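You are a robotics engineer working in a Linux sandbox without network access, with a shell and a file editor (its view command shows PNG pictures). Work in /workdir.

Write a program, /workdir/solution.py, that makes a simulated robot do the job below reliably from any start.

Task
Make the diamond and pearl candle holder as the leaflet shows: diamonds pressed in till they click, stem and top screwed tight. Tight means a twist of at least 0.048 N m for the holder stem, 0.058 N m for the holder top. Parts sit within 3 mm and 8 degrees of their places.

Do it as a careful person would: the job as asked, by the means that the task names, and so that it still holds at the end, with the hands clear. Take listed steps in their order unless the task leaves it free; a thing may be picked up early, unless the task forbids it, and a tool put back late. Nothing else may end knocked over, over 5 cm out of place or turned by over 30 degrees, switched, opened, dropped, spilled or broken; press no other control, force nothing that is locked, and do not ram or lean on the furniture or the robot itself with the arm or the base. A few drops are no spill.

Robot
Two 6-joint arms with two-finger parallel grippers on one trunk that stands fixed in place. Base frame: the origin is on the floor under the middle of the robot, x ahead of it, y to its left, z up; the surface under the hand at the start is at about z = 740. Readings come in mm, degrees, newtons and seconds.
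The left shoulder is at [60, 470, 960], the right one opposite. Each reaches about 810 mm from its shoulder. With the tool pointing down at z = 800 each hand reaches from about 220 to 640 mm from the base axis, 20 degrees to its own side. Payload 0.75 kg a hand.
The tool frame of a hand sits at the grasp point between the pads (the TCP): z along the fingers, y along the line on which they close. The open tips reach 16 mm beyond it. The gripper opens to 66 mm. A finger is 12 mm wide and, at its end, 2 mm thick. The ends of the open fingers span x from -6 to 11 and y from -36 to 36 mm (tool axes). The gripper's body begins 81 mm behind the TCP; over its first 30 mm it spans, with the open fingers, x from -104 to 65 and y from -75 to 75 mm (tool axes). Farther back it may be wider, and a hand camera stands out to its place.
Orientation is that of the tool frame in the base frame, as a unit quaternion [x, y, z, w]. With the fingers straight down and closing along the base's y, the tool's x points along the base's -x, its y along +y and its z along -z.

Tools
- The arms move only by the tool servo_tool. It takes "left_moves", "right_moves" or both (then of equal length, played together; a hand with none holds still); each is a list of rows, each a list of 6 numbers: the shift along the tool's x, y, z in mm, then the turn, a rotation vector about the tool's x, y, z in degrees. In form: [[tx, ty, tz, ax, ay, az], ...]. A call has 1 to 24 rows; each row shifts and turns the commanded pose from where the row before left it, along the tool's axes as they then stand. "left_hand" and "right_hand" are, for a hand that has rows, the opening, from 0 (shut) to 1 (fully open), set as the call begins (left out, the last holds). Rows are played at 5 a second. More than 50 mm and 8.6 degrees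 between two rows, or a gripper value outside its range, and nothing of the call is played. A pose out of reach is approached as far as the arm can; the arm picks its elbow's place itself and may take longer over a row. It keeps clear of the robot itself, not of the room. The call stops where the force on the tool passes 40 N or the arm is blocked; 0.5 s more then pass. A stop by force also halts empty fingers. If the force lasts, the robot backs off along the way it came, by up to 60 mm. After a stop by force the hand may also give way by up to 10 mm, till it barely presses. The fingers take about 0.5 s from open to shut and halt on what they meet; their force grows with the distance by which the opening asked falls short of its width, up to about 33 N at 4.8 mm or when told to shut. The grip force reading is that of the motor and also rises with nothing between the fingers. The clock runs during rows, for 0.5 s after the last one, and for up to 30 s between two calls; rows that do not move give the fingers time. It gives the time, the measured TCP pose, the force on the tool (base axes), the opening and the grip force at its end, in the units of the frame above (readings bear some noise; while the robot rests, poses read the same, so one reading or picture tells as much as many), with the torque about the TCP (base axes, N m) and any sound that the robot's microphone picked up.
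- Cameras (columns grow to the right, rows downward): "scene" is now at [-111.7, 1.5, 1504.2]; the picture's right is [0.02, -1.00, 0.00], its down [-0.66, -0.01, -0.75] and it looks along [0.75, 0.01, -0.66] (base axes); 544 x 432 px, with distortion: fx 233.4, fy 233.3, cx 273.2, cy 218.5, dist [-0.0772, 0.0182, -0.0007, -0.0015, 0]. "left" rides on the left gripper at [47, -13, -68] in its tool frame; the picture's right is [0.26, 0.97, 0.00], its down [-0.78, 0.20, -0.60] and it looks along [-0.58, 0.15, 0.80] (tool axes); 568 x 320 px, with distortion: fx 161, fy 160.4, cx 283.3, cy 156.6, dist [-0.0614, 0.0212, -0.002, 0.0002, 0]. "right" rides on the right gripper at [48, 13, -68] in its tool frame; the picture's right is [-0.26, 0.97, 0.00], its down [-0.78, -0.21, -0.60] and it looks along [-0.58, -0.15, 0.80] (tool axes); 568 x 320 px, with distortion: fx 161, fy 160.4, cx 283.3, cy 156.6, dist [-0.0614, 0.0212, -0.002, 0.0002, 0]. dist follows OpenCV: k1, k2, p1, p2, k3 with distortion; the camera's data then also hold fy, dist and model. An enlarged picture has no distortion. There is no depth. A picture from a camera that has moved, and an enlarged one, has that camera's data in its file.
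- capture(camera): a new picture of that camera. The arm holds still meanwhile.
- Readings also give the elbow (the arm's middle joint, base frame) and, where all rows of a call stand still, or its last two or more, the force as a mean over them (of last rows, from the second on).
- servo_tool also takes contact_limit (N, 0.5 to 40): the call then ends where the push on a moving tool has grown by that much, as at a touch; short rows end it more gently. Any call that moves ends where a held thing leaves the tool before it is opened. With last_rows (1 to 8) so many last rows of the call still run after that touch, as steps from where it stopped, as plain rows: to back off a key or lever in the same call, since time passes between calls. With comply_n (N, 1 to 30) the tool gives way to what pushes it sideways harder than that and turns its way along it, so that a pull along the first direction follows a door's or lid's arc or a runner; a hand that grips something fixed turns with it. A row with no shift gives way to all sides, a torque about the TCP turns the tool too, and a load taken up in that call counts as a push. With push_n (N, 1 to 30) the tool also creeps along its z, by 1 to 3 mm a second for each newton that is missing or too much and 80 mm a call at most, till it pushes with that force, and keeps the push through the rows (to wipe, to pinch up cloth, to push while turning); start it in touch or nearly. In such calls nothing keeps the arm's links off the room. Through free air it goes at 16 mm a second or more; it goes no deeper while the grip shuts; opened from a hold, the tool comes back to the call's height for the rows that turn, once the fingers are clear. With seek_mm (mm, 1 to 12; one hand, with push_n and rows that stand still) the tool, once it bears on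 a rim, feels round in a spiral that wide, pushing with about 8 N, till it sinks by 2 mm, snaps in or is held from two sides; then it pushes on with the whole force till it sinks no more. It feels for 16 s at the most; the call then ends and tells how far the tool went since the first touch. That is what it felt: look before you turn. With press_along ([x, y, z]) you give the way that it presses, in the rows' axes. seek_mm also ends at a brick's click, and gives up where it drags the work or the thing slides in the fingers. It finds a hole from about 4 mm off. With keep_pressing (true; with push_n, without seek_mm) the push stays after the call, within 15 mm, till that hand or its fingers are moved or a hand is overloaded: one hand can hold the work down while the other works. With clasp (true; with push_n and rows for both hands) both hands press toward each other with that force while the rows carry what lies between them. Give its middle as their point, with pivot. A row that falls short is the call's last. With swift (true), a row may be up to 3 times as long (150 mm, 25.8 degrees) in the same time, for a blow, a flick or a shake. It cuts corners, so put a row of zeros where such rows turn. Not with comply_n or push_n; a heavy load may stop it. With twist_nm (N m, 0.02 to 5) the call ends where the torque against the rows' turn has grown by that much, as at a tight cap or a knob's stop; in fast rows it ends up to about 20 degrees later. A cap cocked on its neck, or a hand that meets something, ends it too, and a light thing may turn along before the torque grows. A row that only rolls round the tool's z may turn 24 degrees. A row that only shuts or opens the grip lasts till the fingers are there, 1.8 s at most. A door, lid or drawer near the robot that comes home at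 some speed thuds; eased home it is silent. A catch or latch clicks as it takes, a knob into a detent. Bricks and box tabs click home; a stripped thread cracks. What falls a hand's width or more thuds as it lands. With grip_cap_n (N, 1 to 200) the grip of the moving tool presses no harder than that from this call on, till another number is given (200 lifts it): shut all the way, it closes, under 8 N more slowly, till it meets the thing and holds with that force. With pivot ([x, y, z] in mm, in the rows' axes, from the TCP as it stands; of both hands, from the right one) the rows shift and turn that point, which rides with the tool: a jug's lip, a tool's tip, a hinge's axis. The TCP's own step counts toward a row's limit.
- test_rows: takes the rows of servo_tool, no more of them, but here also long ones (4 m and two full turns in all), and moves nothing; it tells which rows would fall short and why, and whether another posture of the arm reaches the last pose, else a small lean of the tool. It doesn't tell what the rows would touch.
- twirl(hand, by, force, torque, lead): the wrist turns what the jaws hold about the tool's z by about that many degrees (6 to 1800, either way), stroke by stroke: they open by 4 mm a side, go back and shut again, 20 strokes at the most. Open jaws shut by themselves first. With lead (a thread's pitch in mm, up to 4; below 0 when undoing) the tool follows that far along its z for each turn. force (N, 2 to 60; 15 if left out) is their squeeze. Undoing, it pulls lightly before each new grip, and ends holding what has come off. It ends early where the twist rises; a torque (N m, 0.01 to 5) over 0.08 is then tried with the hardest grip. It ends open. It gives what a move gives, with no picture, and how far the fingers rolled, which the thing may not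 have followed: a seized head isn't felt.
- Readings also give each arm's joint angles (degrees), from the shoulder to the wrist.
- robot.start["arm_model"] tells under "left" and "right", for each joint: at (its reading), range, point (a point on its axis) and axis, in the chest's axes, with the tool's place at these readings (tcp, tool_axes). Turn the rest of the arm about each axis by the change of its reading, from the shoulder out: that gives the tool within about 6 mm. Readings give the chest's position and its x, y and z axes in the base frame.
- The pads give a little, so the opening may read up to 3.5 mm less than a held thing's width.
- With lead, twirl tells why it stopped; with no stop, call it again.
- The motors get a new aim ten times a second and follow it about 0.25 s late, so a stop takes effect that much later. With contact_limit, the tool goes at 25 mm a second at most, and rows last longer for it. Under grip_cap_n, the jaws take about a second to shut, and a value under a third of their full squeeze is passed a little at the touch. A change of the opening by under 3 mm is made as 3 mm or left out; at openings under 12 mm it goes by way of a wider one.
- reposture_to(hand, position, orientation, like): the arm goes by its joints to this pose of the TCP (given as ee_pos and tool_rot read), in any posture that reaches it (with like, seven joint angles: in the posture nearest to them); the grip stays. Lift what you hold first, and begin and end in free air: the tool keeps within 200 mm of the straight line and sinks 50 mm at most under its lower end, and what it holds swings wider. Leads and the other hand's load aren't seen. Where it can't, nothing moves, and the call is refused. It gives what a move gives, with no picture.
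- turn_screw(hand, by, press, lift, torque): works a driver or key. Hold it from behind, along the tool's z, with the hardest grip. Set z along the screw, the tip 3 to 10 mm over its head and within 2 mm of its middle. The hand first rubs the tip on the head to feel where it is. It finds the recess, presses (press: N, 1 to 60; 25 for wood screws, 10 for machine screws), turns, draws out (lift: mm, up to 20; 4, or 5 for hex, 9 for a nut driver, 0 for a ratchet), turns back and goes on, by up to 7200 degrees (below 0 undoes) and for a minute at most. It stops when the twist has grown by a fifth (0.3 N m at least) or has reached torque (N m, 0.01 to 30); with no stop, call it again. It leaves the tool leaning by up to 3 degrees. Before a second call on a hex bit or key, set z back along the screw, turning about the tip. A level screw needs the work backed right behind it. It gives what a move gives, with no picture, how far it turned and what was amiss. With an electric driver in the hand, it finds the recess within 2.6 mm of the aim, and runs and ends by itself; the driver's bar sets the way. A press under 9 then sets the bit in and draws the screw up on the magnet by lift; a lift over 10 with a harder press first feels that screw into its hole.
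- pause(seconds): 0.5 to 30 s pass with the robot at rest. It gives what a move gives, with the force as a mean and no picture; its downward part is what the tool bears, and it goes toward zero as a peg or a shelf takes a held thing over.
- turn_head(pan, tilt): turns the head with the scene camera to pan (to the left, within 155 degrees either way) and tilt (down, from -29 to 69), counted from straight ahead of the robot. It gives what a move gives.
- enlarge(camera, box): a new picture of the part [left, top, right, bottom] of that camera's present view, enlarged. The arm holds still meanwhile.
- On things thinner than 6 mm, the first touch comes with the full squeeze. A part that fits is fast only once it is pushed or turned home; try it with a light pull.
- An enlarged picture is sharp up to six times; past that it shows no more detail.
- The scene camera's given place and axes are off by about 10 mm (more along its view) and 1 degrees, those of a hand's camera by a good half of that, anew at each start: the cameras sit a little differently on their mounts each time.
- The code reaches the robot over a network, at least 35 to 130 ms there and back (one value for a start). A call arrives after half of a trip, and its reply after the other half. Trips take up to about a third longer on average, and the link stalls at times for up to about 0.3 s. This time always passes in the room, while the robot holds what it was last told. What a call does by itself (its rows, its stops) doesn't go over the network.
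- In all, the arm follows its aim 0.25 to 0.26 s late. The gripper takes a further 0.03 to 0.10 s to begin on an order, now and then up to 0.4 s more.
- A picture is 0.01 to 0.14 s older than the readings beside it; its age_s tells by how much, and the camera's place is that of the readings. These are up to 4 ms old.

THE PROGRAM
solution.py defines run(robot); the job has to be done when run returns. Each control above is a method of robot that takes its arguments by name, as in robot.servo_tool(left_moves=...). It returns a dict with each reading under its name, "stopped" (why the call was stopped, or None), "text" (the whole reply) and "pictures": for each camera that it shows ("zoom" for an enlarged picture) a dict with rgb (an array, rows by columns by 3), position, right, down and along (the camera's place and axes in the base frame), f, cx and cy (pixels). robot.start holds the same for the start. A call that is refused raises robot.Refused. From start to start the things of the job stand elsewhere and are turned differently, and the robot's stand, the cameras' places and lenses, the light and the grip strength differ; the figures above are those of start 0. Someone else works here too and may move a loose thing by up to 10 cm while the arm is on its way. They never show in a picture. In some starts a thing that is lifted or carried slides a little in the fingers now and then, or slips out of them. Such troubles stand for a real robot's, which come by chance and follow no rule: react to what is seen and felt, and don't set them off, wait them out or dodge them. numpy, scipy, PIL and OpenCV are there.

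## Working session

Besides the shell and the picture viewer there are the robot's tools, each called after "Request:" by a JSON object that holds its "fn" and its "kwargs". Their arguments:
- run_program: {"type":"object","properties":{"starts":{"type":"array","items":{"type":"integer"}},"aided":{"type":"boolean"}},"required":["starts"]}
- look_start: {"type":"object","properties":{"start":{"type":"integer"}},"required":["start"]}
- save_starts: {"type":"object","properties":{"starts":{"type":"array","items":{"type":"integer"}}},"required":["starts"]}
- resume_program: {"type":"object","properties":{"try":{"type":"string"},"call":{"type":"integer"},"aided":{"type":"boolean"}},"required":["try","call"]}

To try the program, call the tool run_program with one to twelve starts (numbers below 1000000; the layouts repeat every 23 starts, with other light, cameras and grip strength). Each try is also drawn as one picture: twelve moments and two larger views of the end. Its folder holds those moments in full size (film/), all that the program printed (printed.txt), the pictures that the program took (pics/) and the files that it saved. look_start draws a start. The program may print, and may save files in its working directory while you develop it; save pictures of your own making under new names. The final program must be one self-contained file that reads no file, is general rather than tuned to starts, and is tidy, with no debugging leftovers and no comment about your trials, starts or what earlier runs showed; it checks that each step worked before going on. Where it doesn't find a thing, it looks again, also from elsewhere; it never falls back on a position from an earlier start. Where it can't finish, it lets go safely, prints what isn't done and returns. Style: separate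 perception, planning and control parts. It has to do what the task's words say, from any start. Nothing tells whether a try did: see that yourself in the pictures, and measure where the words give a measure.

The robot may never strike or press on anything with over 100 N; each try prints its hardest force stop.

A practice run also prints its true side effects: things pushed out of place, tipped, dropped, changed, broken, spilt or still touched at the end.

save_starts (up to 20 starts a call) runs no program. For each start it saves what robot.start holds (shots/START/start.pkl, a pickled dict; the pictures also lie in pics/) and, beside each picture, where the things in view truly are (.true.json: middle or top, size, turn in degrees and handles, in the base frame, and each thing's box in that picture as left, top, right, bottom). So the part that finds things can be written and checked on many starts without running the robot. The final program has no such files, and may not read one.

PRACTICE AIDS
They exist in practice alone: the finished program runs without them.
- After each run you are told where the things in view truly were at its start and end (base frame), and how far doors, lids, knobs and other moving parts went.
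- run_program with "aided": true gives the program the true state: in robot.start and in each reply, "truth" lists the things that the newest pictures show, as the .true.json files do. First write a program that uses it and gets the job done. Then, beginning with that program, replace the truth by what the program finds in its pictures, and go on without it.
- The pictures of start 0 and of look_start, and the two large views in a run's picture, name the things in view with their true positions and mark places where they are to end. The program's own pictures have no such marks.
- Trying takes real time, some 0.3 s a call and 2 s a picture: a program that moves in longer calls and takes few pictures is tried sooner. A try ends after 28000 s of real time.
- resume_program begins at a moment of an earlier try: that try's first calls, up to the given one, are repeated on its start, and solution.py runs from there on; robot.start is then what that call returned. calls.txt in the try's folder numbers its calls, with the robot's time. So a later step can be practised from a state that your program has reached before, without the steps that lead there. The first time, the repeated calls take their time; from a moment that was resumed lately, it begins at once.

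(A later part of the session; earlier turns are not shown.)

```bash
cd /workdir && cat dev/xb.sh dev/devlib.py dev/ex.py dev/e7.py dev/e8.py dev/lib.py dev/fit3.py dev/tile.py
```

```text
#!/bin/bash
# build an experiment on top of src (without the task's run)
cd /workdir; cat $(ls src/*.py | grep -v 90_) dev/devlib.py dev/ex.py "$@" > solution.py; python3 -m py_compile solution.py
import pickle as _pickle, time as _time
np.set_printoptions(precision=2,suppress=True,linewidth=200)
DOWN=np.diag([-1.,1,-1])
def ori(yaw=0,pitch=0,roll=0): return rotation([0,0,yaw])@DOWN@rotation([0,pitch,0])@rotation([roll,0,0])
_out=None
def P(*a):
    global _out
    if _out is None: _out=open('o.txt','w')
    print(*a,file=_out,flush=True)
def _strip(r):
    r=dict(r); r['pictures']={k:{a:b for a,b in p.items() if a!='rgb'} for k,p in (r.get('pictures') or {}).items()}; return r
class Logged:
    def __init__(s,robot):
        s._r=robot; s.start=robot.start; s.Refused=robot.Refused; s._f=open('log.pks','wb'); s.n=0; s.last=robot.start; s.truth=robot.start.get('truth'); s.time=0
        _pickle.dump(('start',{},_strip(robot.start)),s._f)
    def __getattr__(s,name):
        def call(**kw):
            s.n+=1
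            try: r=getattr(s._r,name)(**kw)
            except s.Refused as e:
                _pickle.dump((name,kw,str(e)),s._f); s._f.flush(); raise
            _pickle.dump((name,kw,_strip(r)),s._f); s._f.flush(); s.last=r; s.time=r.get('time',s.time)
            if r.get('truth') is not None: s.truth=r['truth']
            return r
        return call
DS=Shape([box((-85,85),(-80,80),(0,15))],contrast=1,spacing=4); PS=Shape([box((-100,100),(-100,100),(0,12))],contrast=1,spacing=4)
class Ex:
    def __init__(s,robot,state=None):
        s.robot=r=Logged(robot); s.C=Calibration(r.start); s.arms={h:Arm(r,h,s.C) for h in SIDES}; s.L,s.R=s.arms['left'],s.arms['right']
        s.solids=[ROBOT_PLATE,Solid(pose(position=(560,0,740)),(140,600,100)),Solid(pose(position=(760,0,740)),(100,600,400))]
    def things(s,name):
        return [x for x in s.robot.truth if name in x['name']] or [x for x in s.robot.start['truth'] if name in x['name']]
    def go(s,a,T,gap=None,solids=None):
        q=posture(a.kinematics,T,600); assert q is not None,T
        return a.follow(plan_route(a.kinematics,a.joints,q,hand_spheres(a.side,66),s.solids if solids is None else solids),gap,rest=1)
    def park(s,a): s.go(a,pose(ori(),[300,450*a.sign,980]))
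    def aimed(s,a,point,dist,R,ray=(-.72,0,.69)):
        return pose(R,np.array(point)-R@(s.C.mount(a.side)[:3,3]+unit(ray)*dist))
    def scene(s,tiles=True):
        r=s.robot; r.turn_head(pan=0,tilt=48); w=s.C.place(View(r.capture(camera='scene')['pictures']['scene'],'scene')); s.wide=w; s.all=list(r.truth or [])
        if tiles:
            for x in(370,590):
                for y in(320,0,-320):
                    r.enlarge(camera='scene',box=zoom_box(w,box((x-120,x+120),(y-190,y+190),(750,))))
    def marks(s):
        s.mark={}
        for h,n,S in(('left','diamond stand',DS),('right','pearl stand',PS)):
            t=s.things(n)[0]; s.mark[h]=(s.C.add_landmark(flat_pose(*t['centre'][:2],t['yaw']+90),(.3,.3,.3)),S)
    def sight(s,v,m,S):
        C=s.C; C.place(v); D=C.doubt(v,m); T=C.landmark(m); sd=np.sqrt(np.trace(D[3:,3:]))
        f=fit_shape([v],S,T,D*9,[r for r in(40,25,15,8,4) if r<5*sd]+[3,2,1.5]); f=fit_shape([v],S,f.T,(5,5,5,20,20,20),(2,1.5))
        P(v.camera,'sd %.1f sup %.2f n %d'%(sd,f.support,f.count),difference(f.T,T))
        if f.support>.45 and f.count>50: C.add(v,m,f)
    def goq(s,a,q,gap=None,solids=None):
        r=a.follow(plan_route(a.kinematics,a.joints,q,hand_spheres(a.side,66),s.solids if solids is None else solids),gap,rest=1)
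        if r['stopped']: P('STOP',r['stopped'])
    def diverse(s,a,options,n,metric):
        chosen=[options[0]]
        while len(chosen)<n: chosen.append(max(options,key=lambda o:min(metric(o,c) for c in chosen)))
        out=[chosen.pop(0)]
        while chosen: out.append(chosen.pop(int(np.argmin([effort(out[-1][0],c[0]) for c in chosen]))))
        return out
    def sight(s,v,m,S):
        C=s.C; C.place(v); T=C.landmark(m); f=locate(v,S,T,C.doubt(v,m),1.5); f=fit_shape([v],S,f.T,(5,5,5,20,20,20),(2,1.5))
        P(v.camera,m,'sup %.2f n %d'%(f.support,f.count),difference(f.T,T))
        if f.support>.6 and f.count>80: C.add(v,m,f)
    def fingers(s,a):
        v=a.zoom(transform(a.pose,box((0,),(-52,52),(-15,30)))); S=Shape(finger_ends(v.gap),contrast=1,spacing=.6)
        hid=lambda v,p:transform(inverse(v.hand),p)[:,2]<-15
        f=locate(v,S,v.hand,s.C.doubt(v,None),.5,hid); f=fit_shape([v],S,f.T,(5,5,5,20,20,20),(.6,.5),hid)
        P('fingers sup %.2f n %d'%(f.support,f.count),difference(f.T,v.hand))
        if f.support>.6: s.C.add(v,None,f)
    def calibrate(s,a,n=6):
        s.go(a,pose(ori(0,-15),[330,a.sign*330,900])); s.fingers(a)
        m,S=s.mark[a.side]; c=s.C.landmark(m)[:3,3]
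        o=[v for v in viewpoints(a,c,270,(-.1,0,1),s.solids,hand_spheres(a.side,66)) if v[1][2]<-.6]
        for q,d in s.diverse(a,o,n,lambda u,v:effort(u[0],v[0])):
            s.goq(a,q); v=a.capture(); s.sight(v,m,S); s.sight(v,*s.mark['left' if a.side=='right' else 'right'])
        P([s.C.unknowns[k,a.side].value for k in('offsets','bend','mount')])
    def world(s,skip=None):
        out=[ROBOT_PLATE,Solid(pose(position=(770,0,740)),(100,600,400))]
        for t in s.all:
            c=np.array(t['centre']); z=np.array(t['size'])/2
            if skip is not None and np.linalg.norm(c-skip)<8: continue
            if 'stand' in t['name']: out.append(Solid(pose(rotation([0,0,t['yaw']]),c),z))
            else: out.append(Solid(pose(position=c),(z[0],z[0],z[2]),True))
        return out
    def update(s):
        s.robot.capture(camera='scene'); new=list(s.robot.truth); s.all=new+[t for t in s.all if 'stand' in t['name'] and t['name'] not in [u['name'] for u in new]]; s.solids=s.world()
    def show(s,*names):
        s.robot.capture(camera='scene')
        for t in s.robot.truth:
            if any(n in t['name'] for n in names) and t['centre'][0]<420 and abs(t['centre'][1])<80: P('   T',t['name'],t['centre'],'yaw',t['yaw'],'tilt',t['tilt'],t['foot_top_z'])
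    def say(s,a,r,tag=''):
        t=[l for l in r['text'].split('\n') if not l.startswith(('left_','right_','time:','chest','head pan','left joints','right joints','stops so far'))]
        P(tag,'t%.0f'%r['time'],a.pose[:3,3],'F',a.force,'M',np.array(r[a.side+'_wrist_torque']),'gap',a.gap,'grip',r[a.side+'_grip_force'],' | '.join(t))
    def grasps(s,a,point,tilts,inhand,gap,solids,room=1.,back=40):
        out=[]
        for t in tilts:
            for yaw in range(0,360,10):
                R=ori(yaw,t); T=pose(R,point-R@inhand); q=posture(a.kinematics,T); up=posture(a.kinematics,shifted(T,Z*back))
                if q is None or up is None: continue
                c=clearance(hand_spheres(a.side,gap),T,solids)
                if c>room: out.append((abs(t)*2+effort(a.joints,q)*.2-min(c,6)*5,T,t,yaw,c))
        out.sort(key=lambda o:o[0]); P('grasp',out[0][2:]); return out[0][1]
    def foot_fit(s,a,T,hidden=None):
        v=a.zoom(transform(T,circle(56,10,8))); f=locate(v,FOOT,T,np.diag([1e-3,1e-3,9,9,9,.01]),.6,hidden); P('foot',f.T[:3,3],azimuth_of(f.T[:3,0]),f.support); return f.T
    def look_foot(s,a,T):
        o=viewpoints(a,T[:3,3],150,(-.15,0,1),s.solids,hand_spheres(a.side,66),20); s.goq(a,o[0][0]); return s.foot_fit(a,T)
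    def save(s,name):
        for g in s.C.sightings: g.view.rgb=None; g.view.__dict__.pop('gray',0); g.view.__dict__.pop('gradient',0)
        d={k:v for k,v in s.__dict__.items() if k not in('robot','arms','L','R','C','wide','mark','solids')}
        d['cal']={k:u.value for k,u in s.C.unknowns.items()}; d['mounts']=s.C.mounts; d['trim']={h:a.trim for h,a in s.arms.items()}; d['model']=s.robot.start['arm_model']; d['pics']=_strip(s.robot.start)['pictures']
        _pickle.dump(d,open(name+'.pkl','wb')); P('SAVED',name,'call',s.robot.n)
def resumed(robot,file):
    d=_pickle.load(open('/workdir/runs/'+file,'rb')); robot.start['arm_model']=d.pop('model'); pics=d.pop('pics')
    robot.start['pictures']={k:dict(p,rgb=np.zeros((432,544,3) if k=='scene' else (320,568,3),np.uint8)) for k,p in pics.items()}
    x=Ex(robot); x.C.mounts=d.pop('mounts')
    for k,v in d.pop('cal').items():
        if k in x.C.unknowns: x.C.unknowns[k].value=v
    for h,t in d.pop('trim').items(): x.arms[h].trim=t
    x.__dict__.update(d); x.solids=x.world(); return x
FOOT=Shape([lathe([(49.6,0),(49.6,7)],48)],[Rim(r,17.5,1,tuple(c)) for c in circle(31,0,6)[:,:2] for r in(8.8,6.5)]+[Rim(8.8,17.5,1),Rim(5.4,17.5,1)],spacing=1.5)
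def run(robot):
    x=Ex(robot); r=x.robot; L,R=x.L,x.R
    for a in(L,R): x.park(a)
    x.scene(False); x.marks(); t=x.things('foot')[0]; F=flat_pose(*t['centre'][:2],t['yaw'])
    x.calibrate(L,6); x.park(L); x.calibrate(R,6); x.solids=x.world()
    F=x.look_foot(R,F); x.F=F; x.save('s0')
    G=x.grasps(R,F[:3,3]+Z*14.5,(0,10,-10,20,-20,30,-30,40,-40),np.array([4,0,12.5]),28,x.world(np.array(t['centre'])))
    x.go(R,shifted(G,Z*35),28); F2=x.foot_fit(R,F); G=shifted(G,F2[:3,3]-F[:3,3]); F=F2; x.say(R,R.move(shifted(G,Z*10))); x.say(R,R.move(G,3),'down'); P(G[:3,3])
    x.say(R,R.set_gap(0,5),'shut'); held=inverse(R.pose)@F
    x.say(R,R.move(shifted(G,Z*45),6,rest=4),'lift'); R.zoom(transform(R.pose@held,circle(56,10,8))); r.capture(camera='scene'); P(x.things('foot'))
    if R.gap<5: return
    best=None
    for yaw in range(0,360,10):
        T=flat_pose(360,0,yaw)@inverse(held); q=posture(R.kinematics,T)
        if q is not None and clearance(hand_spheres('right',28),T,[ROBOT_PLATE])>5 and (best is None or effort(q,R.joints)<best[0]): best=effort(q,R.joints),T,yaw
    G=best[1]; x.say(R,R.move(shifted(G,Z*45),20),'carry'); x.say(R,R.move(shifted(G,Z*8)));
    x.say(R,R.move(shifted(G,-Z*2),3),'down'); P(G[:3,3],best[2]); x.say(R,R.set_gap(28),'open'); R.move(shifted(R.pose,Z*50),10); x.park(R); x.update(); x.show('foot')
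    x.F=F=x.look_foot(L,flat_pose(360,0,best[2])); x.save('s1')
    d=min([t for t in x.all if 'diamond' in t['name'] and t['tilt']==0 and 'stand' not in t['name']],key=lambda t:np.linalg.norm(np.array(t['centre'])-L.kinematics.shoulder)); c=np.array(d['centre'])
    G=x.grasps(L,c+Z*3.5,(0,10,-10,20,-20),np.array([3.5,0,8]),34,x.world(c))
    x.go(L,shifted(G,Z*35),34); L.zoom(circle(18,c[2],8,c[:2])); L.move(shifted(G,Z*10)); x.say(L,L.move(G,3),'down'); P(G[:3,3])
    x.say(L,L.set_gap(0,5),'shut'); held=inverse(L.pose)@pose(position=c+Z*3.5); held[1,3]=0; P('held',held[:3,3])
    x.say(L,L.move(shifted(G,Z*45),6,rest=4),'lift'); L.zoom(transform(L.pose@held,box(*[(-16,16)]*3)))
    S=max(transform(F,circle(31,18+6+10.5,6)),key=lambda p:p[1]); G=x.grasps(L,S,(0,),held[:3,3],30,[ROBOT_PLATE])
    x.go(L,shifted(G,Z*30)); x.foot_fit(L,F); L.move(shifted(G,Z*8)); x.say(L,L.move(G,3),'above'); P(G[:3,3])
    for k in range(1,30):
        rep=L.play(L.rows_to(shifted(L.command,-Z*1))+[STILL]*3); x.say(L,rep,k)
        if k%5==0: x.show('diamond','foot')
        if 'click' in rep['text'] or rep['stopped']: break
    x.show('diamond','foot'); L.synchronise(); L.set_gap(32); L.move(shifted(L.pose,Z*50),10); x.show('diamond','foot'); x.foot_fit(L,F); x.update(); x.save('s2')
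def run(robot):
    import re
    x=Ex(robot); r=x.robot; L,R=x.L,x.R
    for a in(L,R): x.park(a)
    D=[]
    for yaw in range(0,360,30):
      for t in(0,-30,30,-45,45):
        for z in(765,800) if t==0 else (765,):
            T=pose(ori(yaw,t),[420,60,z]); q=posture(L.kinematics,T)
            if q is None: continue
            r.reposture_to(hand='left',position=[380,150,900],orientation=Rotation.from_matrix(T[:3,:3]).as_quat().tolist()) if posture(L.kinematics,pose(T[:3,:3],[380,150,900])) is not None else None
            C=read_pose(r.last,'left') if 'left_ee_pos' in r.last else None
            if C is None or np.linalg.norm(difference(C,pose(T[:3,:3],[380,150,900])))>15: continue
            rows=[list(T[:3,:3].T@(T[:3,3]-[380,150,900]))+[0,0,0]]+[list(T[:3,:3].T@[-10,0,0])+[0,0,0]]*23
            tx=r.test_rows(left_moves=[[round(float(v),1) for v in w] for w in rows])['text']
            m=re.search(r'row (\d+)',tx); k=int(m.group(1)) if m else None
            if k:
                Tk=shifted(T,[-10*(k-1),0,0]); s=hand_spheres('left',66); c=transform(Tk,s[:,:3]); e,w,_=L.kinematics.chain(L.kinematics.solve(Tk))
                i=np.argmin(c[:,0]-s[:,3]); P(yaw,t,z,'x',Tk[0,3],'min',c[i],s[i,3],'wrist',w,tx[:160].replace('\n',' '))
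            else: P(yaw,t,z,tx[:100])
# offline access to the sources
import glob,json,pickle,sys,os,time
exec(''.join(open(f).read() for f in sorted(glob.glob('/workdir/src/*.py'))),globals())
np.set_printoptions(precision=2,suppress=True,linewidth=200)
def picture(png):
    d=json.load(open(png[:-4]+'.json')); d['rgb']=cv2.imread(png)[...,::-1].copy(); return d
def old_views(run,h):
    L=pickle.load(open(f'/workdir/runs/{run}/log.pkl','rb')); out=[]; last={}
    fs=sorted(glob.glob(f'/workdir/runs/{run}/pics/*.png')); fs=[f for f in fs if '/000_' not in f]; i=0
    for n,kw,r,c in L:
        if 'left_ee_pos' in r: last=r
        if n in('capture','enlarge'):
            f=fs[i]; i+=1
            if kw['camera']==h: out.append(View(picture(f),h,np.array(last[h+'_ee_pos']),np.array(last[h+'_joint angles'])[Kinematics.JOINTS],last[h+'_finger_gap']))
    st=dict(L[0][2]); st['pictures']={k:picture(f'/workdir/runs/{run}/pics/000_{k}.png') for k in('left','right','scene')}
    return st,out
def draw(view,items,scale=1):
    im=cv2.resize(view.rgb[...,::-1],None,fx=scale,fy=scale,interpolation=cv2.INTER_CUBIC)
    for px,c in items:
        for u in px:
            if np.all(np.abs(u)<1e4): cv2.circle(im,tuple(np.rint(((u+.5)*scale-.5)*16).astype(int)),10,c,-1,cv2.LINE_AA,4)
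    return im
def sheet(ims,cols,out='/tmp/t.png',labels=None):
    h=max(i.shape[0] for i in ims); w=max(i.shape[1] for i in ims); S=np.zeros((h*-(-len(ims)//cols),w*cols,3),np.uint8)
    for k,i in enumerate(ims):
        y,x=k//cols*h,k%cols*w; S[y:y+i.shape[0],x:x+i.shape[1]]=i
        if labels: cv2.putText(S,str(labels[k]),(x+2,y+12),0,.42,(0,255,255),1,cv2.LINE_AA)
    cv2.imwrite(out,S)
def load_log(run):
    out=[]; f=open(f'/workdir/runs/{run}/log.pks','rb')
    while 1:
        try: out.append(pickle.load(f))
        except EOFError: return out
def full_log(run):
    L=load_log(run); fs=[f for f in sorted(glob.glob(f'/workdir/runs/{run}/pics/*.png'),key=lambda f:int(os.path.basename(f).split('_')[0])) if '/000_' not in f]; k=0
    for i,(n,kw,r) in enumerate(L):
        if isinstance(r,str): continue
        for c,p in r['pictures'].items():
            if i==0: p['file']=f'/workdir/runs/{run}/pics/000_{c}.png'
            elif k<len(fs): p['file']=fs[k]; k+=1
    return L
def with_rgb(r):
    r=dict(r); r['pictures']={k:dict(p,rgb=cv2.imread(p['file'])[...,::-1].copy()) for k,p in r['pictures'].items()}; return r
def run_views(run):
    L=full_log(run); st=with_rgb(L[0][2]); last=st; out=[]
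    for i,(n,kw,r) in enumerate(L):
        if isinstance(r,str): continue
        if 'left_ee_pos' in r: last=r
        if n in('capture','enlarge'):
            h=kw['camera']; p=list(with_rgb(r)['pictures'].values())[0]
            v=View(p,h) if h=='scene' else View(p,h,np.array(last[h+'_ee_pos']),np.array(last[h+'_joint angles'])[Kinematics.JOINTS],last[h+'_finger_gap'])
            v.i=i; v.zoomed=n=='enlarge'; v.truth=r.get('truth'); v.file=p['file']; out.append(v)
    return st,out
from scipy.optimize import least_squares
DS=Shape([box((-85,85),(-80,80),(0,15))],contrast=1,spacing=4); PS=Shape([box((-100,100),(-100,100),(0,12))],contrast=1,spacing=4)
def calibrated(run):
    st,vs=run_views(run); C=Calibration(st); tr=[v for v in vs if v.camera=='scene'][0].truth+st['truth']; mk={}
    for h,n,S in(('left','diamond stand',DS),('right','pearl stand',PS)):
        t=[t for t in tr if t['name']==n][0]; m=mk[h]=C.add_landmark(flat_pose(*t['centre'][:2],t['yaw']+90),(.3,.3,.3))
        for v in vs:
            if v.camera==h and not v.zoomed:
                C.place(v); D=C.doubt(v,m); T=C.landmark(m); sd=np.sqrt(np.trace(D[3:,3:]))
                f=fit_shape([v],S,T,D*9,[r for r in(40,25,15,8,4) if r<5*sd]+[3,2,1.5]); f=fit_shape([v],S,f.T,(5,5,5,20,20,20),(2,1.5))
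                if f.support>.45 and f.count>50: C.add(v,m,f)
    for v in vs: C.place(v)
    return C,vs,tr,mk
def score(v,S,T,hidden=None):
    c=visible_contour(v,S,T,hidden)
    return np.log1p(edge_strength(v,c.pixels[None],c.normals[None],c.contrast[None])/2).sum(),len(c)
def tune(make,p,items,doubt,rounds=3,span=1.,reaches=(1.5,1,.6,.5),hidden=None,fixed=()):
    # items: [views,T]
    p=dict(p)
    for it in range(rounds):
        S=make(**p)
        for i in items: f=fit_shape(i[0],S,i[1],doubt,reaches,hidden); i[1]=f.T; i[2:]=[f.support]
        for k in p:
            if k in fixed: continue
            g=np.linspace(-span,span,11); sc=[]
            for d in g:
                S=make(**{**p,k:p[k]+d}); a=np.sum([score(v,S,i[1],hidden) for i in items for v in i[0]],0); sc.append(a[0]/a[1])
            p[k]=round(p[k]+g[np.argmax(sc)],2)
        span*=.55; print(p,round(max(sc),3),'support',np.mean([i[2] for i in items]).round(2),flush=True)
    return p
import sys; sys.path.insert(0,'/workdir/dev')
from fitcal import *
res=pickle.load(open('/tmp/cal.pkl','rb'))
def model(K,p,x):
    a,A,J,pt=K.fk(p.q,True); ax=J[3:].T
    cs=[(1,(pt[1]+pt[2])/2,.8),(2,(pt[2]+pt[4])/2,.9),(5,pt[4]*.55+a*.45,.9)]
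    tau=np.array([sum(m*np.cross(c-pt[j],[0,0,-9.8])@ax[j]/1000 for k,c,m in cs if k>=j) for j in range(6)])
    q=p.q+x[0:6]+np.r_[0,x[6],x[7],x[8],x[9],0]*tau+x[22:28]/100*p.q+np.r_[0,0,0,x[28],x[29],0]*np.tanh(tau/.1)
    b,B=K.fk(q); Rc=A.T@p.R; tc=A.T@(p.t-a)
    return B@Rc@rodr(np.radians(x[10:13])),b+B@(tc+x[13:16])+[0,0,x[21]]
b=list(range(16))
sets={'base':b,'+f':b+[16],'+edge':b+[17],'+f+edge':b+[16,17],'+f+edge+c+k':b+[16,17,18,19,20],'+edge+scale':b+[17]+list(range(22,28)),'+edge+play':b+[17,28,29],'all':b+[16,17,18,19,20,21]+list(range(22,30))}
for key,(K,ps) in res.items():
    print(key,'dist',np.array([np.linalg.norm(p.t-p.ob[0].mean(0)) for p in ps]).round())
    for nm,idx in sets.items():
        def full(y): x=np.zeros(30); x[idx]=y; return x
        def rs(y,ps):
            x=full(y); out=[]
            for p in ps:
                u=p.proj(p.ob[0],*model(K,p,x)); d=u-[283,157]; u=u+d*(x[16]+x[20]*(d**2).sum(1)[:,None]/161**2)/100+x[18:20]
                out.append(((u-p.ob[1])*p.ob[2]).sum(1)+x[17])
            return out
        f=lambda y:np.r_[np.concatenate(rs(y,ps)),y*.05]
        y=least_squares(f,np.zeros(len(idx)),loss='soft_l1',f_scale=1,max_nfev=12).x
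        y=least_squares(f,y,loss='cauchy',f_scale=.3,max_nfev=12).x
        x=full(y); e=np.abs(np.concatenate(rs(y,ps)))
        print('%-14s'%nm,'%.3f'%np.median(e),'off',x[:6],'sag',x[6:10],'mt',x[13:16],'f,edge',x[16:18],*([x[18:]] if len(idx)>18 else []),flush=True)
import sys,cv2,numpy as np
# usage: tile.py out cols scale files...
out,cols,sc=sys.argv[1],int(sys.argv[2]),float(sys.argv[3])
fs=sys.argv[4:]
ims=[cv2.imread(f) for f in fs]
ims=[cv2.resize(i,None,fx=sc,fy=sc,interpolation=cv2.INTER_AREA if sc<1 else cv2.INTER_CUBIC) for i in ims]
H=max(i.shape[0] for i in ims);W=max(i.shape[1] for i in ims)
rows=(len(ims)+cols-1)//cols
o=np.zeros((rows*H,cols*W,3),np.uint8)
for k,(i,f) in enumerate(zip(ims,fs)):
    cv2.putText(i,f.split('/')[-1][:-4],(3,12),0,0.4,(0,255,255),1)
    o[k//cols*H:k//cols*H+i.shape[0],k%cols*W:k%cols*W+i.shape[1]]=i
cv2.imwrite(out,o)
```

```bash
cd /workdir && cat /tmp/all.txt | head -150; ls start0/pics shots/0 shots/0/pics
```

```text
== start 0 [319.9, 149.8, 1018.6] [375.5, -181.5, 1010.8] [0.9, 41.4] [0.1, 0.1, 960.0] [-1.1170e+02  1.5000e+00  1.5042e+03] 233.4 161.0 161.0 (320, 568, 3)
   holder foot        [524, -93, 749] [100, 100, 18] 24 0 [740, 758]
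   large white pearl  [456, -255, 762] [22, 23, 21] -80 0 [752, 773]
   large pink pearl   [441, -326, 762] [22, 23, 21] 176 0 [752, 773]
   large white pearl  [522, -368, 762] [22, 23, 21] -18 0 [752, 773]
   pearl band         [602, -350, 759] [57, 57, 14] -80 0 [752, 765]
   votive candle      [540, -424, 767] [36, 36, 55] 127 0 [740, 795]
   large diamond      [506, 285, 750] [21, 22, 27] -106 90 [740, 761]
   large diamond      [474, 121, 761] [21, 22, 27] -91 0 [748, 775]
   large diamond      [344, 57, 750] [21, 22, 27] -37 90 [740, 761]
   large diamond      [486, 211, 753] [21, 22, 27] 117 114 [734, 772]
   large diamond      [423, 141, 750] [21, 22, 27] -111 90 [740, 761]
   large diamond      [523, 68, 761] [21, 22, 27] -91 0 [748, 775]
   holder stem        [584, 118, 793] [18, 18, 89] -91 0 [748, 837]
   holder top         [566, -268, 776] [52, 52, 48] -34 0 [752, 800]
   pearl stand        [535, -303, 750] [200, 200, 20] -80 0 [740, 760]
   diamond stand      [529, 120, 747] [160, 170, 15] -91 0 [740, 755]
== start 1 [333.1, 118.3, 1048.5] [329.0, -126.7, 1047.8] [-19.7, 43.9] [-0.2, -0.1, 960.0] [-119.3  -31.3 1500.2] 255.2 161.0 161.0 (320, 568, 3)
   holder foot        [555, -149, 749] [100, 100, 18] 65 0 [740, 758]
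   large white pearl  [465, -290, 762] [22, 23, 21] -90 0 [752, 773]
   large pink pearl   [465, -350, 762] [22, 23, 21] -90 0 [752, 773]
   large white pearl  [557, -350, 762] [22, 23, 21] 107 0 [752, 773]
   pearl band         [582, -436, 759] [57, 57, 14] 28 0 [752, 765]
   votive candle      [462, -491, 767] [36, 36, 55] 34 0 [740, 795]
   large diamond      [508, 174, 750] [21, 22, 27] 160 90 [740, 761]
   large diamond      [409, -15, 750] [21, 22, 27] 147 90 [736, 765]
   large diamond      [465, 18, 761] [21, 22, 27] -90 0 [748, 775]
   large diamond      [556, 243, 750] [21, 22, 27] 74 90 [740, 761]
   large diamond      [515, 70, 761] [21, 22, 27] -90 0 [748, 775]
   large diamond      [531, -36, 749] [21, 22, 27] -131 63 [729, 768]
   holder stem        [575, 70, 793] [18, 18, 89] -90 0 [748, 837]
   holder top         [541, -286, 776] [52, 52, 48] 99 0 [752, 800]
   diamond stand      [520, 70, 747] [160, 170, 15] -90 0 [740, 755]
   pearl stand        [535, -350, 750] [200, 200, 20] -90 0 [740, 760]
== start 2 [342.8, 238.5, 1063.7] [338.6, -95.3, 971.4] [0.1, 55.7] [-0.0, 0.1, 960.2] [-1.2710e+02  2.0000e-01  1.4822e+03] 291.3 161.0 161.0 (320, 568, 3)
   holder foot        [556, -10, 749] [100, 100, 18] 133 0 [740, 758]
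   large white pearl  [495, -126, 751] [22, 23, 21] 15 67 [732, 770]
   large pink pearl   [600, -304, 762] [22, 23, 21] 150 0 [752, 773]
   large white pearl  [443, -329, 762] [22, 23, 21] -2 0 [752, 773]
   pearl band         [531, -312, 759] [57, 57, 14] 88 0 [752, 765]
   votive candle      [510, -379, 767] [36, 36, 55] -112 0 [740, 795]
   large diamond      [518, 331, 750] [21, 22, 27] 153 90 [740, 761]
   large diamond      [465, 170, 761] [21, 22, 27] -90 0 [748, 775]
   large diamond      [465, 118, 761] [21, 22, 27] -90 0 [748, 775]
   large diamond      [533, 278, 750] [21, 22, 27] -50 90 [740, 761]
   large diamond      [382, 137, 750] [21, 22, 27] 90 90 [740, 761]
   large diamond      [515, 118, 761] [21, 22, 27] -90 0 [748, 775]
   holder stem        [575, 170, 793] [18, 18, 89] -90 0 [748, 837]
   holder top         [593, -195, 776] [52, 52, 48] -90 0 [752, 800]
   pearl stand        [535, -250, 750] [200, 200, 20] -90 0 [740, 760]
   diamond stand      [520, 170, 747] [160, 170, 15] -90 0 [740, 755]
== start 3 [373.3, 240.0, 1044.2] [333.5, -113.9, 984.9] [-4.3, 47.2] [-0.0, -0.0, 959.9] [-117.5   -6.8 1494.9] 253.2 161.0 161.0 (320, 568, 3)
   holder foot        [469, -4, 749] [100, 100, 18] -172 0 [740, 758]
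   large white pearl  [493, -123, 762] [22, 23, 21] -108 0 [752, 773]
   large pink pearl   [587, -206, 762] [22, 23, 21] -138 0 [752, 773]
   large white pearl  [483, -356, 750] [22, 23, 21] 44 0 [740, 761]
   pearl band         [584, -313, 755] [57, 57, 14] 134 17 [737, 773]
   votive candle      [506, -267, 779] [36, 36, 55] 104 0 [752, 807]
   large diamond      [599, 356, 749] [21, 22, 27] -87 63 [733, 764]
   large diamond      [465, 220, 761] [21, 22, 27] -90 0 [748, 775]
   large diamond      [465, 168, 761] [21, 22, 27] -90 0 [748, 775]
   large diamond      [457, 335, 749] [21, 22, 27] 53 63 [731, 767]
   large diamond      [626, 168, 753] [21, 22, 27] -34 180 [740, 767]
   large diamond      [515, 168, 761] [21, 22, 27] -90 0 [748, 775]
   holder stem        [575, 220, 793] [18, 18, 89] -90 0 [748, 837]
   holder top         [520, 107, 764] [52, 52, 48] -113 0 [740, 788]
   pearl stand        [535, -203, 750] [200, 200, 20] -85 0 [740, 760]
   diamond stand      [520, 220, 747] [160, 170, 15] -90 0 [740, 755]
== start 4 [358.4, 213.6, 1002.8] [274.0, -89.9, 1061.7] [-6.5, 45.4] [-0.0, -0.1, 959.8] [-116.   -10.4 1497.8] 271.0 161.0 161.0 (320, 568, 3)
   holder foot        [574, -21, 749] [100, 100, 18] -48 0 [740, 758]
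   large white pearl  [536, -212, 762] [22, 23, 21] -114 0 [752, 773]
   large pink pearl   [501, -381, 751] [22, 23, 21] -54 90 [740, 762]
   large white pearl  [565, -319, 762] [22, 23, 21] 3 0 [752, 773]
   pearl band         [640, -384, 747] [57, 57, 14] 135 0 [740, 753]
   votive candle      [598, -241, 779] [36, 36, 55] -41 0 [752, 807]
   large diamond      [588, 277, 750] [21, 22, 27] 6 90 [740, 761]
   large diamond      [515, 170, 761] [21, 22, 27] -90 0 [748, 775]
   large diamond      [515, 118, 761] [21, 22, 27] -90 0 [748, 775]
   large diamond      [559, 334, 750] [21, 22, 27] 111 90 [740, 761]
   large diamond      [475, 126, 754] [21, 22, 27] -168 122 [735, 772]
   large diamond      [639, 27, 750] [21, 22, 27] 83 90 [737, 764]
   holder stem        [625, 170, 793] [18, 18, 89] -90 0 [748, 837]
   holder top         [623, -164, 776] [52, 52, 48] -59 0 [752, 800]
   diamond stand      [570, 170, 747] [160, 170, 15] -90 0 [740, 755]
== start 5 [333.6, 251.3, 1054.5] [347.1, -61.2, 1006.8] [2.1, 57.9] [0.0, -0.1, 960.2] [-130.     2.7 1479.3] 283.9 161.0 161.0 (320, 568, 3)
   holder foot        [527, 37, 749] [100, 100, 18] -88 0 [740, 758]
   large white pearl  [514, -54, 751] [22, 23, 21] 177 113 [737, 766]
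   large pink pearl   [395, -278, 750] [22, 23, 21] 127 180 [740, 761]
   large white pearl  [452, -327, 750] [22, 23, 21] 86 0 [740, 761]
   pearl band         [537, -269, 759] [57, 57, 14] -150 0 [752, 765]
   votive candle      [590, -192, 779] [36, 36, 55] 135 0 [752, 807]
   large diamond      [497, 352, 750] [21, 22, 27] -9 90 [740, 761]
   large diamond      [465, 220, 761] [21, 22, 27] -90 0 [748, 775]
   large diamond      [333, 171, 750] [21, 22, 27] 5 90 [740, 761]
   large diamond      [574, 340, 750] [21, 22, 27] 53 90 [740, 761]
   large diamond      [515, 220, 761] [21, 22, 27] -90 0 [748, 775]
   large diamond      [515, 168, 761] [21, 22, 27] -90 0 [748, 775]
   holder stem        [575, 220, 793] [18, 18, 89] -90 0 [748, 837]
   holder top         [569, -104, 776] [52, 52, 48] -46 0 [752, 800]
   pearl stand        [535, -200, 750] [200, 200, 20] -90 0 [740, 760]
   diamond stand      [520, 220, 747] [160, 170, 15] -90 0 [740, 755]
== start 6 [325.7, 135.8, 1056.0] [280.0, -68.9, 1053.1] [-6.2, 52.1] [0.0, 0.0, 959.8] [-123.2   -9.2 1487.4] 281.7 161.0 161.0 (320, 568, 3)
   holder foot        [466, -73, 749] [100, 100, 18] 36 0 [740, 758]
   large white pearl  [546, -278, 762] [22, 23, 21] 90 0 [752, 773]
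   large pink pearl   [501, -348, 762] [22, 23, 21] 177 0 [752, 773]
   large white pearl  [463, -314, 762] [22, 23, 21] 79 0 [752, 773]
   pearl band         [448, -452, 747] [57, 57, 14] 158 0 [740, 753]
   votive candle      [523, -426, 767] [36, 36, 55] 3 0 [740, 795]
   large diamond      [467, 271, 750] [21, 22, 27] -50 90 [740, 761]
   large diamond      [486, 17, 753] [21, 22, 27] -74 180 [740, 767]
   large diamond      [609, 30, 750] [21, 22, 27] 32 90 [740, 761]
   large diamond      [515, 305, 750] [21, 22, 27] 99 90 [740, 761]
   large diamond      [515, 120, 761] [21, 22, 27] -90 0 [748, 775]
   large diamond      [590, -118, 750] [21, 22, 27] -101 90 [740, 761]
   holder stem        [575, 120, 793] [18, 18, 89] -90 0 [748, 837]
   holder top         [575, -222, 776] [52, 52, 48] -179 0 [752, 800]
   diamond stand      [520, 120, 747] [160, 170, 15] -90 0 [740, 755]
== start 7 [345.0, 235.6, 985.0] [346.8, -59.1, 974.6] [-0.5, 55.8] [0.0, 0.1, 960.1] [-1.2720e+02 -8.0000e-01  1.4822e+03] 251.8 161.0 161.0 (320, 568, 3)
   holder foot        [504, -50, 749] [100, 100, 18] -90 0 [740, 758]
   large white pearl  [465, -158, 762] [22, 23, 21] 127 0 [752, 773]
   large pink pearl   [520, -259, 762] [22, 23, 21] 60 0 [752, 773]
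   large white pearl  [452, -254, 762] [22, 23, 21] 163 0 [752, 773]
   pearl band         [604, -348, 759] [57, 57, 14] -104 0 [752, 766]
   votive candle      [454, -396, 758] [36, 36, 55] -179 90 [736, 779]
   large diamond      [438, 306, 750] [21, 22, 27] 150 90 [740, 761]
   large diamond      [410, 149, 753] [21, 22, 27] -149 180 [740, 767]
   large diamond      [465, 118, 761] [21, 22, 27] -90 0 [748, 775]
   large diamond      [486, 312, 750] [21, 22, 27] 67 90 [740, 761]
   large diamond      [515, 170, 761] [21, 22, 27] -90 0 [748, 775]
   large diamond      [543, 47, 750] [21, 22, 27] 117 90 [740, 761]
   holder stem        [575, 170, 793] [18, 18, 89] -90 0 [748, 837]
   holder top         [535, -154, 776] [52, 52, 48] 155 0 [752, 800]
   diamond stand      [520, 170, 747] [160, 170, 15] -90 0 [740, 755]
   pearl stand        [535, -250, 750] [200, 200, 20] -90 0 [740, 760]
== start 8 [378.7, 174.4, 972.4] [341.1, -86.3, 1002.5] [-12.4, 52.4] [-0.2, -0.0, 960.2] [-125.  -18. 1487.] 283.1 161.0 161.0 (320, 568, 3)
   holder foot        [512, -13, 749] [100, 100, 18] 90 0 [740, 758]
   large white pearl  [647, -191, 750] [22, 23, 21] -86 0 [740, 761]
   large pink pearl   [508, -303, 762] [22, 23, 21] -15 0 [752, 773]
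   large white pearl  [600, -383, 750] [22, 23, 21] 141 0 [740, 761]
   pearl band         [443, -361, 754] [57, 57, 14] -73 15 [737, 771]
   votive candle      [516, -408, 767] [36, 36, 55] 157 0 [740, 795]
   large diamond      [602, 287, 750] [21, 22, 27] -83 90 [740, 761]
   large diamond      [406, 227, 749] [21, 22, 27] 176 63 [731, 767]
   large diamond      [613, 157, 753] [21, 22, 27] -30 116 [737, 770]
   large diamond      [494, 314, 750] [21, 22, 27] -156 90 [740, 761]
   large diamond      [454, 67, 753] [21, 22, 27] -92 180 [740, 767]
   large diamond      [595, 40, 750] [21, 22, 27] 103 90 [740, 761]
   holder stem        [575, 170, 793] [18, 18, 89] -90 0 [748, 837]
   holder top         [570, -152, 776] [52, 52, 48] -44 0 [752, 800]
   diamond stand      [520, 170, 747] [160, 170, 15] -90 0 [740, 755]
shots/0:
pics
start.pkl

shots/0/pics:
000_left.json
000_left.png
000_left.true.json
000_right.json
000_right.png
000_right.true.json
000_scene.json
000_scene.png
000_scene.true.json

start0/pics:
000_left.json
000_left.png
000_right.json
000_right.png
000_scene.json
000_scene.png
```

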